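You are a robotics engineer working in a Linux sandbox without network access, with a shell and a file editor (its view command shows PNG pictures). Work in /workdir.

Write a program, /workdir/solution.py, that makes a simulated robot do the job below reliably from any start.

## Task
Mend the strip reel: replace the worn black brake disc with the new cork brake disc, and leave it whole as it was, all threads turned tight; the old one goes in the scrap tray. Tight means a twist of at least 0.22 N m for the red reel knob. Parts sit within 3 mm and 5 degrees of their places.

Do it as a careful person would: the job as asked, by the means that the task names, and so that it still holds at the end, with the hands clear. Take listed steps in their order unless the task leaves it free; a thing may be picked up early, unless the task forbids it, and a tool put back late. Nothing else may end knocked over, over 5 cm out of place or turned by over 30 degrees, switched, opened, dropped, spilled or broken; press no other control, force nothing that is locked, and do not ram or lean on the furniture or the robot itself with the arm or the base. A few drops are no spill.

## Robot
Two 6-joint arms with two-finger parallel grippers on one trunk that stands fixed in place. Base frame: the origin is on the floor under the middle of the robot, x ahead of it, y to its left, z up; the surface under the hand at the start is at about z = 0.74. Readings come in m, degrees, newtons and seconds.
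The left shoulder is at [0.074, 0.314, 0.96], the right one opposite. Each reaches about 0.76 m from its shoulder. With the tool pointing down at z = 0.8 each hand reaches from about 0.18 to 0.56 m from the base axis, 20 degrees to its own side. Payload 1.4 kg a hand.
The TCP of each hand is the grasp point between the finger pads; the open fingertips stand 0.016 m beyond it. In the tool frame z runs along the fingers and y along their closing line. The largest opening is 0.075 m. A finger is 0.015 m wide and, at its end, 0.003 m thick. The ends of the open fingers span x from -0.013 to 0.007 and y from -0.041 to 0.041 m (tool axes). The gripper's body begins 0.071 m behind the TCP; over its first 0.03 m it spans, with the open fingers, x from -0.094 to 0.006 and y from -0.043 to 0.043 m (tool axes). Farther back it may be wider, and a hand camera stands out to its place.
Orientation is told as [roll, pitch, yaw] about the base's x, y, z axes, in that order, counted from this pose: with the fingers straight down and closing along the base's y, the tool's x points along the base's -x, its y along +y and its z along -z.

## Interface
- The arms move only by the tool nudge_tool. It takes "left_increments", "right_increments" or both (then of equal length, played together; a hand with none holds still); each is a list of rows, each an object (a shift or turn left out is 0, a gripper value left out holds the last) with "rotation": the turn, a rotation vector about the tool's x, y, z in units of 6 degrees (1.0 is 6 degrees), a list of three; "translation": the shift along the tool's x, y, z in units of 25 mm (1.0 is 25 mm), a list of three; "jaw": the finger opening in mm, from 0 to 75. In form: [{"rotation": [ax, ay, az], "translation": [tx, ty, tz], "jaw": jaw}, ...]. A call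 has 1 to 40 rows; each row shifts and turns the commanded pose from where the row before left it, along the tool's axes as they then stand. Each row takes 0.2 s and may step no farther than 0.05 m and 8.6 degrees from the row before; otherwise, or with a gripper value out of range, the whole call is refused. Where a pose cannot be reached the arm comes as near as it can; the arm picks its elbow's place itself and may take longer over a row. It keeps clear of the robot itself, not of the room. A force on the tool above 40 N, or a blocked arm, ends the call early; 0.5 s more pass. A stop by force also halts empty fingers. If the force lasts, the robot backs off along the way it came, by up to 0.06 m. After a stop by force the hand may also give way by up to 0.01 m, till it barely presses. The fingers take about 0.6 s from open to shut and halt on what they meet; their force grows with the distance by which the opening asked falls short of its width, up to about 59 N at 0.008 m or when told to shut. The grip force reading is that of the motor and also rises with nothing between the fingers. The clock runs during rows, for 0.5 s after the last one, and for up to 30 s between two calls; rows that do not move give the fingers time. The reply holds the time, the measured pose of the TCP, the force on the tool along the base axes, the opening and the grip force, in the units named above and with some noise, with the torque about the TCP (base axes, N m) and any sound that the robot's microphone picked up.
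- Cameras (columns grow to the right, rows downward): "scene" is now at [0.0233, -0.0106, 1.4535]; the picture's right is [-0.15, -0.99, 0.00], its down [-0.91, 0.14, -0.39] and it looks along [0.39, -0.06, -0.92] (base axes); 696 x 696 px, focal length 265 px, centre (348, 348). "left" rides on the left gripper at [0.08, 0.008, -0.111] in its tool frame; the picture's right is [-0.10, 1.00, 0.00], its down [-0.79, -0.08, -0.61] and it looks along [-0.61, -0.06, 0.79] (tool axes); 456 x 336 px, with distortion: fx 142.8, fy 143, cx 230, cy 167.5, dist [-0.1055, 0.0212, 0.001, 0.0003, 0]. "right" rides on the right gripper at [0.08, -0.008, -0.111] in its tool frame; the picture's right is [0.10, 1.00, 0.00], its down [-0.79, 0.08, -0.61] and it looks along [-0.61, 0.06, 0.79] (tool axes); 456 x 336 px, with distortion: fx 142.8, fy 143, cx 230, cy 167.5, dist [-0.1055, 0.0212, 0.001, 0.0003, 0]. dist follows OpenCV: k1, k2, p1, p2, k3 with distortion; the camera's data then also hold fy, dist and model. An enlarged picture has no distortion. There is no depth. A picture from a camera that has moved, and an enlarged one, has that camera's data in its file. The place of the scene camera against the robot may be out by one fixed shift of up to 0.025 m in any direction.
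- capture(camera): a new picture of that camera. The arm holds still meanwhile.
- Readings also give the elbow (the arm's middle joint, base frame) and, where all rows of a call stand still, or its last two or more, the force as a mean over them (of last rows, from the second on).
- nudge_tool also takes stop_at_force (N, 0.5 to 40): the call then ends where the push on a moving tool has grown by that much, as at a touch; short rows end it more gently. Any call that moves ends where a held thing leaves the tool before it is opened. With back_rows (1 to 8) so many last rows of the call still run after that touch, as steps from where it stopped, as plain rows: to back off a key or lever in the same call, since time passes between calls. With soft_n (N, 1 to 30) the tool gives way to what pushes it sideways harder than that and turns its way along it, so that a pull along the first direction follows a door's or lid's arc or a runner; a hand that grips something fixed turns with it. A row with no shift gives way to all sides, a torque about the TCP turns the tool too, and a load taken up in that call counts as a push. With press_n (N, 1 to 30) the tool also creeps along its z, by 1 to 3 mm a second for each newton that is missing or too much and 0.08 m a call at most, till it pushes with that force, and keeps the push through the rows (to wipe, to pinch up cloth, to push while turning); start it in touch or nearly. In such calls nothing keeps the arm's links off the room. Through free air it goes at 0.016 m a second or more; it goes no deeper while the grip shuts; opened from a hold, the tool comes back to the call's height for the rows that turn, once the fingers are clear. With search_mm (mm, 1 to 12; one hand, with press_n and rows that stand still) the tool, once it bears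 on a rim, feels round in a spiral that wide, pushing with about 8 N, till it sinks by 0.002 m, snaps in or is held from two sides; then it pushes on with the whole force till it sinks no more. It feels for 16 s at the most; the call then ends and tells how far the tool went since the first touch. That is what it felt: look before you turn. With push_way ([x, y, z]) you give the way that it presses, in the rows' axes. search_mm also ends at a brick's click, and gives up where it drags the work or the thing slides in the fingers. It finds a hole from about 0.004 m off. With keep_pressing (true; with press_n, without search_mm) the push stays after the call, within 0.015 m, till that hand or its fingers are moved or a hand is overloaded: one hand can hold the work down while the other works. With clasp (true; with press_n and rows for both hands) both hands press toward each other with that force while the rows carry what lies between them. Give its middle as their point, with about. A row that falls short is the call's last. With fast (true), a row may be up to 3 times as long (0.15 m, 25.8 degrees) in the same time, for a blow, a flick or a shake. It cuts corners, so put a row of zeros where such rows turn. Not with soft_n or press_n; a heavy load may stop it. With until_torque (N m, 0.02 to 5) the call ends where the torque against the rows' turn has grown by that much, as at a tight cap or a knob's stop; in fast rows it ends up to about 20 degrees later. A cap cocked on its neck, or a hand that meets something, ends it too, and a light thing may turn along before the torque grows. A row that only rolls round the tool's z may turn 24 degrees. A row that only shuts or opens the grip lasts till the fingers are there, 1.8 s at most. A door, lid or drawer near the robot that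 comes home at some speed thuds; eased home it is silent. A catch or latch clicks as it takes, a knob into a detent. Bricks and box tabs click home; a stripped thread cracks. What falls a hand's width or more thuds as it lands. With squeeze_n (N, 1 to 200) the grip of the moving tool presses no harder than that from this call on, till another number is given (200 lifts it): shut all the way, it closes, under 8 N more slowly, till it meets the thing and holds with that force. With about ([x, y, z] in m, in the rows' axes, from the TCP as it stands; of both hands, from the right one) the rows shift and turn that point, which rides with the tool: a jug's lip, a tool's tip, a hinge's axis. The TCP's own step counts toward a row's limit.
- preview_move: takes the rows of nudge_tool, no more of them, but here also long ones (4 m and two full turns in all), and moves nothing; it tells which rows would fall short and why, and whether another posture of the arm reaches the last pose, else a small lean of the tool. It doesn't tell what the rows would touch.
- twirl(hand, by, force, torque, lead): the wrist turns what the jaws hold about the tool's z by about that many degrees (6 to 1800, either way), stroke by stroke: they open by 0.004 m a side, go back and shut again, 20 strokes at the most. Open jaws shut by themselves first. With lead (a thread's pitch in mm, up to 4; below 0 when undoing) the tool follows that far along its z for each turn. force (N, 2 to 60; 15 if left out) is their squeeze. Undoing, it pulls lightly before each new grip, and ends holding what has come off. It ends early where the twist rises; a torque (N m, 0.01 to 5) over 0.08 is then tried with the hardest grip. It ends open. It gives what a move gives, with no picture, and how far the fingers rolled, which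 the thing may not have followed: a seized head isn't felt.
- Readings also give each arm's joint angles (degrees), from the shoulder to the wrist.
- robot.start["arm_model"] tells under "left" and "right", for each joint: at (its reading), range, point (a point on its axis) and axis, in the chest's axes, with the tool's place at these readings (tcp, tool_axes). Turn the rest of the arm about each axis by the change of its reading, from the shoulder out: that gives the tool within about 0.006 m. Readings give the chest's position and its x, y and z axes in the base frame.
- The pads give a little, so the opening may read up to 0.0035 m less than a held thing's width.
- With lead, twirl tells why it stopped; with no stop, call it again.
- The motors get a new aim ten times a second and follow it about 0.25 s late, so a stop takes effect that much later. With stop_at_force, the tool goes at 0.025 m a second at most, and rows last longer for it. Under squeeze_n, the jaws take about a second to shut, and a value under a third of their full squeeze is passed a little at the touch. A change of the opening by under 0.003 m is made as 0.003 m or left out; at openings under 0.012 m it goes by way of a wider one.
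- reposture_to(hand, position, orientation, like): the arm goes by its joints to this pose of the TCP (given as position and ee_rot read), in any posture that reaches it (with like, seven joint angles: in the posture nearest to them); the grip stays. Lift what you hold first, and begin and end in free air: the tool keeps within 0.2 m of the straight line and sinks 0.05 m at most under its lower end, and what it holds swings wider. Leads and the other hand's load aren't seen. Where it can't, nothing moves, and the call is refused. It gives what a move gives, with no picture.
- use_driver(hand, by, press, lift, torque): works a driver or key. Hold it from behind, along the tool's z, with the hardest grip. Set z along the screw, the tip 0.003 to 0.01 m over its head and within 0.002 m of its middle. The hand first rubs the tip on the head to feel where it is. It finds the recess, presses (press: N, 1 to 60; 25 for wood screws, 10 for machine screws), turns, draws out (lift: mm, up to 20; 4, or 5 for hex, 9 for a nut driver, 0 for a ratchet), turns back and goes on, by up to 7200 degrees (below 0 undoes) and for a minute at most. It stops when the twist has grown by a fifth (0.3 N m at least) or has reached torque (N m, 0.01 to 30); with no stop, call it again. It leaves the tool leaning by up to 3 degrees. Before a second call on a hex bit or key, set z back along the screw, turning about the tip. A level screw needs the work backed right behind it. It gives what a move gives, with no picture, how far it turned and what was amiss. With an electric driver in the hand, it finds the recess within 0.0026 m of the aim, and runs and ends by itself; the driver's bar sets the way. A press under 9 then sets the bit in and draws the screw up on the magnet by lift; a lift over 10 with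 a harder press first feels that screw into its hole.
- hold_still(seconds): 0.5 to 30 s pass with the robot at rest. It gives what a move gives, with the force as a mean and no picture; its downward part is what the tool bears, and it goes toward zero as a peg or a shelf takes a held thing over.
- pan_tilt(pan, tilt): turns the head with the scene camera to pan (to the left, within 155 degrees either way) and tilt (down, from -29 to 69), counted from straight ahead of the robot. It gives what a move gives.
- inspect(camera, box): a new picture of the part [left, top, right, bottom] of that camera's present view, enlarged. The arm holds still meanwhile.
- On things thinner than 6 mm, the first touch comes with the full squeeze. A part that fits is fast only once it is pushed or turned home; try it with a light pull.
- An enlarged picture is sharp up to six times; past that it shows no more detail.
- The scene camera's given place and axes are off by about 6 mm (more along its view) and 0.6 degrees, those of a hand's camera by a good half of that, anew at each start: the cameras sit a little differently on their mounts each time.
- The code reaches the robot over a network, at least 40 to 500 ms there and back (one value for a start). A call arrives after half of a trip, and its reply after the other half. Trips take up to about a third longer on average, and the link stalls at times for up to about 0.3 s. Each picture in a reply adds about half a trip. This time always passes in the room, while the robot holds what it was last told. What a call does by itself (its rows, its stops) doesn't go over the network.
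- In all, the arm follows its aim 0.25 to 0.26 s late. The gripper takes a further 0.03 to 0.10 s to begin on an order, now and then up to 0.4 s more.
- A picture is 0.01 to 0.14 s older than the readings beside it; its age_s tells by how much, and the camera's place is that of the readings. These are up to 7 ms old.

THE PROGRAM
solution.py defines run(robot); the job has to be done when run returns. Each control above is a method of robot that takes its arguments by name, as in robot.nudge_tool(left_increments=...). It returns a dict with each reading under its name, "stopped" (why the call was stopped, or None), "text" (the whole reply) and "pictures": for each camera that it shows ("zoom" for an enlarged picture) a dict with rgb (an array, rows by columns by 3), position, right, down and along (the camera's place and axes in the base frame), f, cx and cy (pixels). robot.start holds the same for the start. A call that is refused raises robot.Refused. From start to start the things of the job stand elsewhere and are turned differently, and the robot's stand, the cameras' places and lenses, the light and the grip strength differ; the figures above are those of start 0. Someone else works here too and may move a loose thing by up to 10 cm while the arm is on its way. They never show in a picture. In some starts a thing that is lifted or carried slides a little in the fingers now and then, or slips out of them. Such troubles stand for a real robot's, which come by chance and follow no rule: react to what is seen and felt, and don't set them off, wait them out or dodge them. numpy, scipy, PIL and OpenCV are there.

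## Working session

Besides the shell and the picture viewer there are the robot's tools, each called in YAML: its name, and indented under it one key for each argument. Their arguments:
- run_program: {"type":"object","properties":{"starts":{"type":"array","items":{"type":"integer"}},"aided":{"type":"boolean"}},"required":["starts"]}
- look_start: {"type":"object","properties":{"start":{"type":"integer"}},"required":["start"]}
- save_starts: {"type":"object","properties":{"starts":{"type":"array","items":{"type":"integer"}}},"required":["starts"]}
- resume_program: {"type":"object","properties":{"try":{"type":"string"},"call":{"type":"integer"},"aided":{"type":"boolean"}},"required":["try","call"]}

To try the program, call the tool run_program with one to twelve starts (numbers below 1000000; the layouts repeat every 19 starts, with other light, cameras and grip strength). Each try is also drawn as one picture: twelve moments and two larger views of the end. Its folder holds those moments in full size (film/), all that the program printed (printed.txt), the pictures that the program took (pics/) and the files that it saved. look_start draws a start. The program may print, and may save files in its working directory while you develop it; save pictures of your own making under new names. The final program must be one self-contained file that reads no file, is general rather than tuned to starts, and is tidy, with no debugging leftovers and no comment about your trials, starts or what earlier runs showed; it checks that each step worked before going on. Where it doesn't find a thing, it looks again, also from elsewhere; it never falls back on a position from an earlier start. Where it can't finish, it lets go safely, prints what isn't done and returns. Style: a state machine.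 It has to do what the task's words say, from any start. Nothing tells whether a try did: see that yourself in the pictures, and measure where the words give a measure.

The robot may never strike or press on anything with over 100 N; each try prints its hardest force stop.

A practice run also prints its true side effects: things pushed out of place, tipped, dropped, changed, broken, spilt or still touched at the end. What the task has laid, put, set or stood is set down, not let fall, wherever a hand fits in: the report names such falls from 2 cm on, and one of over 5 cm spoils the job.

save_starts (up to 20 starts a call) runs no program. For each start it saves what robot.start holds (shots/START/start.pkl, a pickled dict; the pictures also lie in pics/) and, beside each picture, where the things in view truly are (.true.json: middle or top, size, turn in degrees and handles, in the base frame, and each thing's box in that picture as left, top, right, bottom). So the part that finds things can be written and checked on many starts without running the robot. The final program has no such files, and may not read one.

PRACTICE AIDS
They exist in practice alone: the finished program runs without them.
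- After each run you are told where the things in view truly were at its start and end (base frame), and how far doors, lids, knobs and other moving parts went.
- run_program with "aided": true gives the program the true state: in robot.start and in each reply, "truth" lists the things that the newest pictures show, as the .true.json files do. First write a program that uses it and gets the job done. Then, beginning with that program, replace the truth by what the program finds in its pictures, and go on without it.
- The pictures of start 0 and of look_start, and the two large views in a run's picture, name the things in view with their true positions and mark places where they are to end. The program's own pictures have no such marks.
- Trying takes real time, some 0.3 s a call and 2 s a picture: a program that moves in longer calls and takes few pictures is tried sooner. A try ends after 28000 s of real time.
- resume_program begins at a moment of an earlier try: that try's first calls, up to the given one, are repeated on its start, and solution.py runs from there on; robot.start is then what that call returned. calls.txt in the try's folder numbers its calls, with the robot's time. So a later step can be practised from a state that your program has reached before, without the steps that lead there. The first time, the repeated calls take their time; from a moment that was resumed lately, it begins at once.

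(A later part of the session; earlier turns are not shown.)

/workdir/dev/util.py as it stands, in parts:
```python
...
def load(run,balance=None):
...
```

```bash
cd /workdir/dev; cat vw.py; for s in 11 8 7; do echo "-- $s"; grep -A12 -E "DROP (disc|knob)" ../runs/025_start$s/trace.txt | grep -E "DROP|fit" | cut -c1-150| head -12; done; grep -B3 -A12 "left the tool" ../runs/025_start9/trace.txt | cut -c1-170 | head -30
```

```text
# vw.py RUN:i,j,k ... : montage of views with their fits
from util import *
import job as J, sys
class R:
    start=pickle.load(open('/workdir/shots/0/start.pkl','rb')); Refused=Exception
JOB=J.Job(R); PARTS={p.name:p for p in JOB.parts}
if __name__=='__main__':
    ims=[]
    for a in sys.argv[1:]:
        run,idx=a.split(':'); log,V=load(run)
        for i in idx.split(','):
            v=V[int(i)]; items=[(PARTS[n].shapes[0],J.Pose(*p)) for n,p,g in v.fits if p is not None]
            im=draw(v,items,1,'%s v%s'%(run,i)); k=420/max(im.shape[:2]); im=cv2.resize(im,None,fx=k,fy=k,interpolation=cv2.INTER_AREA if k<1 else cv2.INTER_CUBIC)
            ims.append(np.pad(im,((0,0),(0,420-im.shape[1]),(0,0))))
    tile(ims,min(4,len(ims)),'../v/a.png')
-- 11
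DROP disc in r=29 -> d 97 z 745 tilt 180
   fit v46 disc NONE true [445.   87.  739.5] -14.0 180
   fit v48 disc NONE true [445.   87.  739.5] -14.0 180
-- 8
DROP knob out r=37 -> d 46 z 806 tilt 7
   fit v11 knob [383.5 247.8 757.4] d [-12.6  -9.   17.4] tilt [ 0. -0.] yaw 60 
   fit v13 spring [383.7 188.5 818.5] d [0.1 0.9 0.5] tilt [-0.1  0.2] yaw -0 true [377. 180. 818.] -90.0 0
DROP disc in r=73 -> d 91 z 750 tilt 169
   fit v43 disc NONE true [405.   99.  744.5] 99.0 169
   fit v45 disc NONE true [405.   99.  744.5] 99.0 169
-- 7
DROP knob out r=14 -> d 217 z 754 tilt 167
   fit v12 knob NONE 
   fit v14 knob NONE 
   #138 t333 l n8  p [380.8 136.4 886.8] yaw -27.0 F [-0.3, -0.4, -0.5] Tz 0.0 w 20.8 27.7  
   fit v15 spring [379.9 136.7 867.2] d [-0.7  0.4 -0.2] tilt [ 0.  -1.1] yaw -0 true [376. 130. 867.] -95.0 1
== park spring call 139 t333
   #140 t337 l n16  p [330.2 363.4 887.8] yaw 13.7 F [-0.5, 0.2, 0.7] Tz 0.01 w 0.0 0.2 stopped in row 12 (left hand): the held thing left the tool; the commanded pose is
!! the left hand was stopped on its way: stopped in row 12 (left hand): the held thing left the tool; the commanded pose is now the measured one
== recover spring call 140 t337
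   #141 t339 l n2  p [330.3 363.6 887.4] yaw 13.7 F [-0.7, -0.3, 1.0] Tz 0.02 w 74.9 0.0  
== seek spring call 141 t339
   #142 t343 l n17  p [220.3 499.5 980.1] yaw 30.2 F [-0.2, 0.2, 0.1] Tz 0.01 w 74.9 0.1  
   fit v16 spring NONE 
   fit v16 spring [459.1 153.7 739.4] d [ 1.   8.3 -0.6] tilt [-0. -0.] yaw 27 LIES
== stand_up spring call 145 t344
!! the yellow brake spring lies on its side where no hand can stand it up
== recover spring call 145 t344
== stand_up spring call 145 t344
!! the yellow brake spring lies on its side where no hand can stand it up
== recover spring call 145 t344
```

```bash
cd /workdir/dev; grep -A30 -E "DROP disc" ../runs/025_start11/trace.txt | grep -E "fit|==" | cut -c1-130| head -8;  grep -E "fit v(4[6-9]|5[0-9])" ../runs/025_start11/trace.txt | cut -c1-130 | head -14; python3 vw.py 025_start11:48,58,59,60 025_start8:45 025_start7:12,14,16
```

```text
== recover disc call 250 t519
== seek disc call 251 t521
   fit v46 disc NONE true [445.   87.  739.5] -14.0 180
   fit v48 disc NONE true [445.   87.  739.5] -14.0 180
   fit v50 disc NONE true [445.   87.  739.5] -14.0 180
   fit v52 disc NONE true [445.   87.  739.5] -14.0 180
   fit v54 disc NONE true [445.   87.  739.5] -14.0 180
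   fit v56 disc NONE true [445.   87.  739.5] -14.0 180
   fit v46 disc NONE true [445.   87.  739.5] -14.0 180
   fit v48 disc NONE true [445.   87.  739.5] -14.0 180
   fit v50 disc NONE true [445.   87.  739.5] -14.0 180
   fit v52 disc NONE true [445.   87.  739.5] -14.0 180
   fit v54 disc NONE true [445.   87.  739.5] -14.0 180
   fit v56 disc NONE true [445.   87.  739.5] -14.0 180
   fit v58 disc NONE true [445.   87.  739.5] -14.0 180
```

View /workdir/v/a.png

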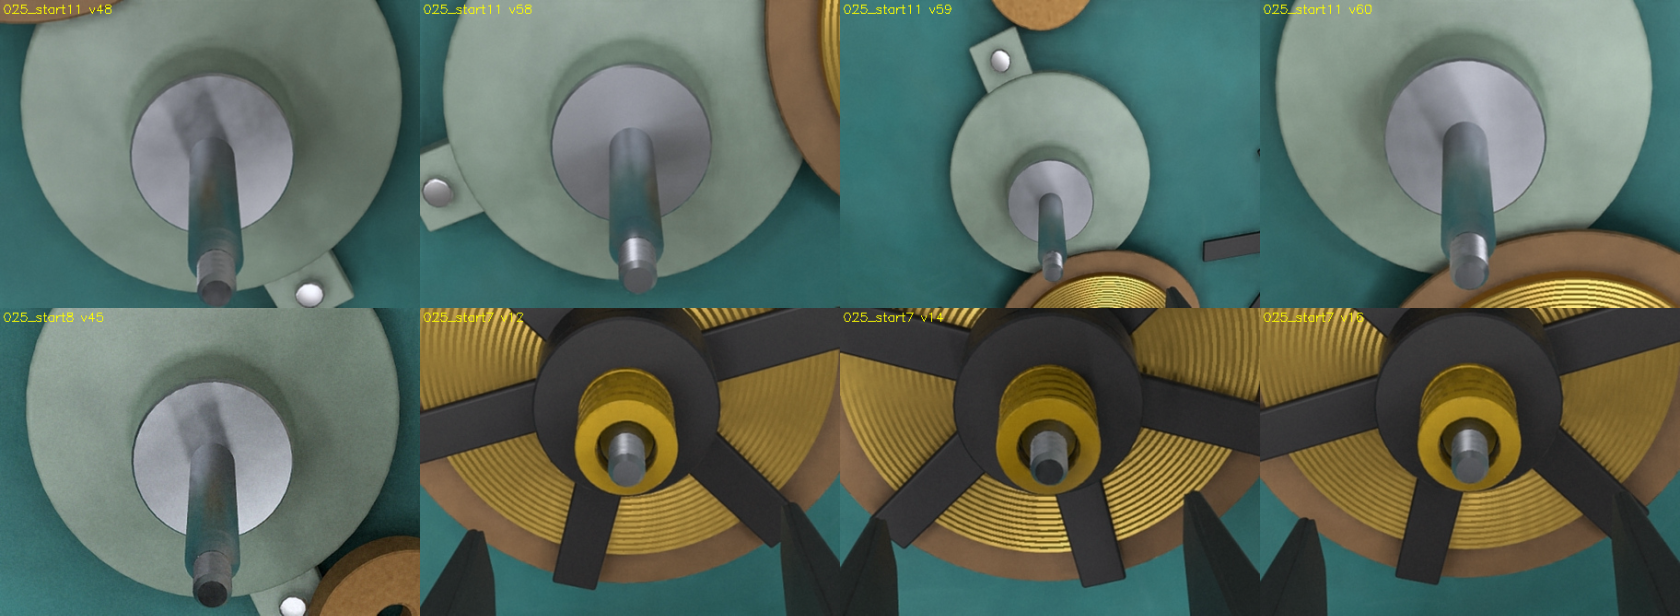

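```bash
cd /workdir/dev; grep -E "fit v[0-9]+ disc \[" ../runs/025_start11/trace.txt | grep 180 | cut -c1-130 | head -4; grep -E "fit v[0-9]+ (knob|keeper|reel)" ../runs/025_start7/trace.txt | grep -v NONE | cut -c1-130 | sed -n 3,8p;  tail -22 ../runs/025_start3/trace.txt | cut -c1-130; tail -12 ../runs/025_start6/trace.txt | cut -c1-130; python3 - <<'E'
from util import *
for r in('025_start3','025_start6'):
    log,V=load(r); print(len(V),[v.name[0] for v in V[-14:]])
E
```

```text
   fit v29 disc [470.7 181.3 865.6] d [-0.3 -0.  -2.5] tilt [0.  0.2] yaw 0 true [476.  180.  865.5] -93.0 0
   fit v61 disc [439.1  87.2 739.7] d [ 0.6  1.1 -0.3] tilt [0. 0.] yaw 29 true [445.   87.  739.5] -14.0 180
   fit v62 disc [440.   92.4 741.7] d [0.9 5.2 1.7] tilt [0.6 0. ] yaw 29 true [445.   87.  739.5] -14.0 180
   fit v63 disc [439.7  90.8 741.5] d [-0.3 -1.6  1.5] tilt [ 0.4 -0.2] yaw 29 true [445.   87.  739.5] -14.0 180
   fit v10 knob [421.3 236.1 868.8] d [ 0.1 -0.7 -0.6] tilt [-0.1 -0.7] yaw 80 true [426. 230. 869.] 87.0 1
   fit v27 knob [230.1 358.1 735.4] d [ 1.1  2.1 -4.6] tilt [ 0. -0.] yaw 56 
   fit v37 keeper [421.5 237.4 794.4] d [ 0.2  1.2 -0.6] tilt [0.8 0.6] yaw -26 
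   fit v38 keeper [423.  235.2 862.2] d [ 1.2 -0.3  0.3] tilt [0.5 0.2] yaw -26 
   fit v39 keeper [469.1  59.1 776.3] d [-0.  -0.   0.1] tilt [0.1 0.1] yaw -117 
   fit v40 keeper [468.3  60.1 742.7] d [-0.5 -0.7  2.7] tilt [ 0.8 -0.3] yaw -117 
   fit v22 keeper NONE true [433.  152.  776.5] -83.0 35
   fit v23 keeper NONE true [433.  152.  776.5] -83.0 35
   fit v23 keeper NONE true [433.  152.  776.5] -83.0 35
   fit v23 keeper NONE true [433.  152.  776.5] -83.0 35
   fit v23 keeper NONE true [433.  152.  776.5] -83.0 35
   fit v23 keeper NONE true [433.  152.  776.5] -83.0 35
   fit v23 keeper NONE true [433.  152.  776.5] -83.0 35
   fit v23 keeper NONE true [433.  152.  776.5] -83.0 35
   fit v23 keeper NONE true [433.  152.  776.5] -83.0 35
   #173 t357 l n18  p [429.2 237.3 908.1] yaw -9.4 F [-1.2, -0.3, 0.6] Tz -0.04 w 75.0 0.0  
   fit v24 keeper NONE true [433.  152.  776.5] -83.0 35
   fit v24 keeper NONE true [433.  152.  776.5] -83.0 35
   fit v24 keeper NONE true [433.  152.  776.5] -83.0 35
   fit v24 keeper NONE true [433.  152.  776.5] -83.0 35
   fit v24 keeper NONE true [433.  152.  776.5] -83.0 35
   fit v24 keeper NONE true [433.  152.  776.5] -83.0 35
   fit v24 keeper NONE true [433.  152.  776.5] -83.0 35
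   fit v24 keeper NONE true [433.  152.  776.5] -83.0 35
== give_up keeper call 174 t357
   #175 t360 l n2  p [429.3 237.3 908.1] yaw -9.4 F [0.2, -0.3, 0.2] Tz 0.0 w 75.0 0.0  
   #176 t365 l n23  p [219.2 501.2 981. ] yaw 29.9 F [0.6, -0.3, -0.2] Tz -0.02 w 75.0 0.0  
   #177 t366 r n2  p [ 219.2 -499.2  980.3] yaw -30.1 F [0.3, 0.3, -0.2] Tz 0.0 w 75.0 0.1  
   #203 t453 l n16  p [410.2 294.7 908.4] yaw -0.5 F [0.0, -0.8, -0.4] Tz 0.0 w 74.8 0.1  
   fit v29 reel NONE true [426.  207.  765.5] -57.0 23
   fit v29 reel NONE true [426.  207.  765.5] -57.0 23
   fit v29 reel NONE true [426.  207.  765.5] -57.0 23
   fit v29 reel NONE true [426.  207.  765.5] -57.0 23
   #205 t456 l n6  p [344.1 225.8 906.1] yaw 5.2 F [1.7, 0.5, -1.1] Tz -0.01 w 74.8 0.0  
   fit v30 reel NONE true [426.  207.  765.5] -57.0 23
   fit v30 reel NONE true [426.  207.  765.5] -57.0 23
== give_up reel call 206 t456
   #207 t458 l n2  p [344.  225.9 906.1] yaw 5.1 F [1.3, -0.7, 0.2] Tz 0.01 w 74.8 0.0  
   #208 t464 l n23  p [220.5 500.5 980.7] yaw 30.2 F [-0.2, 0.2, -0.3] Tz 0.0 w 74.8 0.0  
   #209 t465 r n2  p [ 219.2 -499.1  979.7] yaw -29.9 F [-0.3, -0.1, 1.1] Tz 0.01 w 75.0 0.2  
25 ['l', 'l', 'l', 'l', 'l', 'l', 'l', 'l', 'l', 'l', 's', 's', 's', 'l']
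31 ['l', 'l', 'l', 'l', 'l', 'l', 'l', 'l', 'l', 's', 's', 's', 'l', 'l']
```

```bash
cd /workdir/dev; python3 vw.py 025_start11:63,64 025_start3:21,24 025_start6:26,29,30 025_start7:27; cat util.py
```

```text
import pickle,glob,sys,numpy as np,cv2
np.set_printoptions(precision=2,suppress=True,linewidth=200)
def draw(view,items,k=1,tag=''):
    im=cv2.resize(np.clip(view.rgb,0,255).astype(np.uint8)[...,::-1],None,fx=k,fy=k,interpolation=cv2.INTER_CUBIC).copy()
    for j,(shape,pose) in enumerate(items):
        _,uv,_,_=shape.outline(view,pose)
        for u in uv: cv2.circle(im,tuple(np.rint(((u+.5)*k-.5)*16).astype(int)),10,[(255,0,255),(255,255,0),(0,255,0),(255,255,255)][j%4],-1,cv2.LINE_AA,4)
    cv2.putText(im,tag,(3,14),0,0.45,(0,255,255),1)
    return im
def tile(ims,cols,path,w=None):
    w=w or ims[0].shape[1]
    ims=[cv2.resize(i,(w,int(i.shape[0]*w/i.shape[1])),interpolation=cv2.INTER_AREA) if i.shape[1]!=w else i for i in ims]
    rows=[]
    for k in range(0,len(ims),cols):
        r=ims[k:k+cols]; H=max(i.shape[0] for i in r)
        r=np.hstack([np.pad(i,((0,H-i.shape[0]),(0,0),(0,0))) for i in r]); rows.append(np.pad(r,((0,0),(0,cols*w-r.shape[1]),(0,0))))
    cv2.imwrite(path,np.vstack(rows))
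def load(run,balance=None):
    balance=int(run[:3])<=10 if balance is None else balance
    import vis
    log,vs=pickle.load(open(f'/workdir/runs/{run}/log.pkl','rb')); out=[]
    for d in vs:
        v=vis.View.__new__(vis.View); v.rgb=cv2.imdecode(d['jpg'],1).astype(np.float32); v.camera=vis.Pose(*d['cam']); v.f=d['f']; v.centre=d['centre']
        h,w=v.rgb.shape[:2]; v.free=np.unpackbits(d['free'])[:h*w].reshape(h,w); v.maps={}; v.name=d['name']; v.n=d['n']; v.fits=d['fits']
        if d['tool']: v.tool=vis.Pose(*d['tool']); v.read=vis.Pose(*d['read'])
        out.append(v)
    if balance:
        for name in {v.name for v in out}:
            g=vis.white_balance(cv2.imread(f'/workdir/runs/{run}/pics/000_{name}.png')[...,::-1].copy()).astype(np.float32)
            for v in out:
                if v.name==name: v.rgb=v.rgb*g
    return log,out
```

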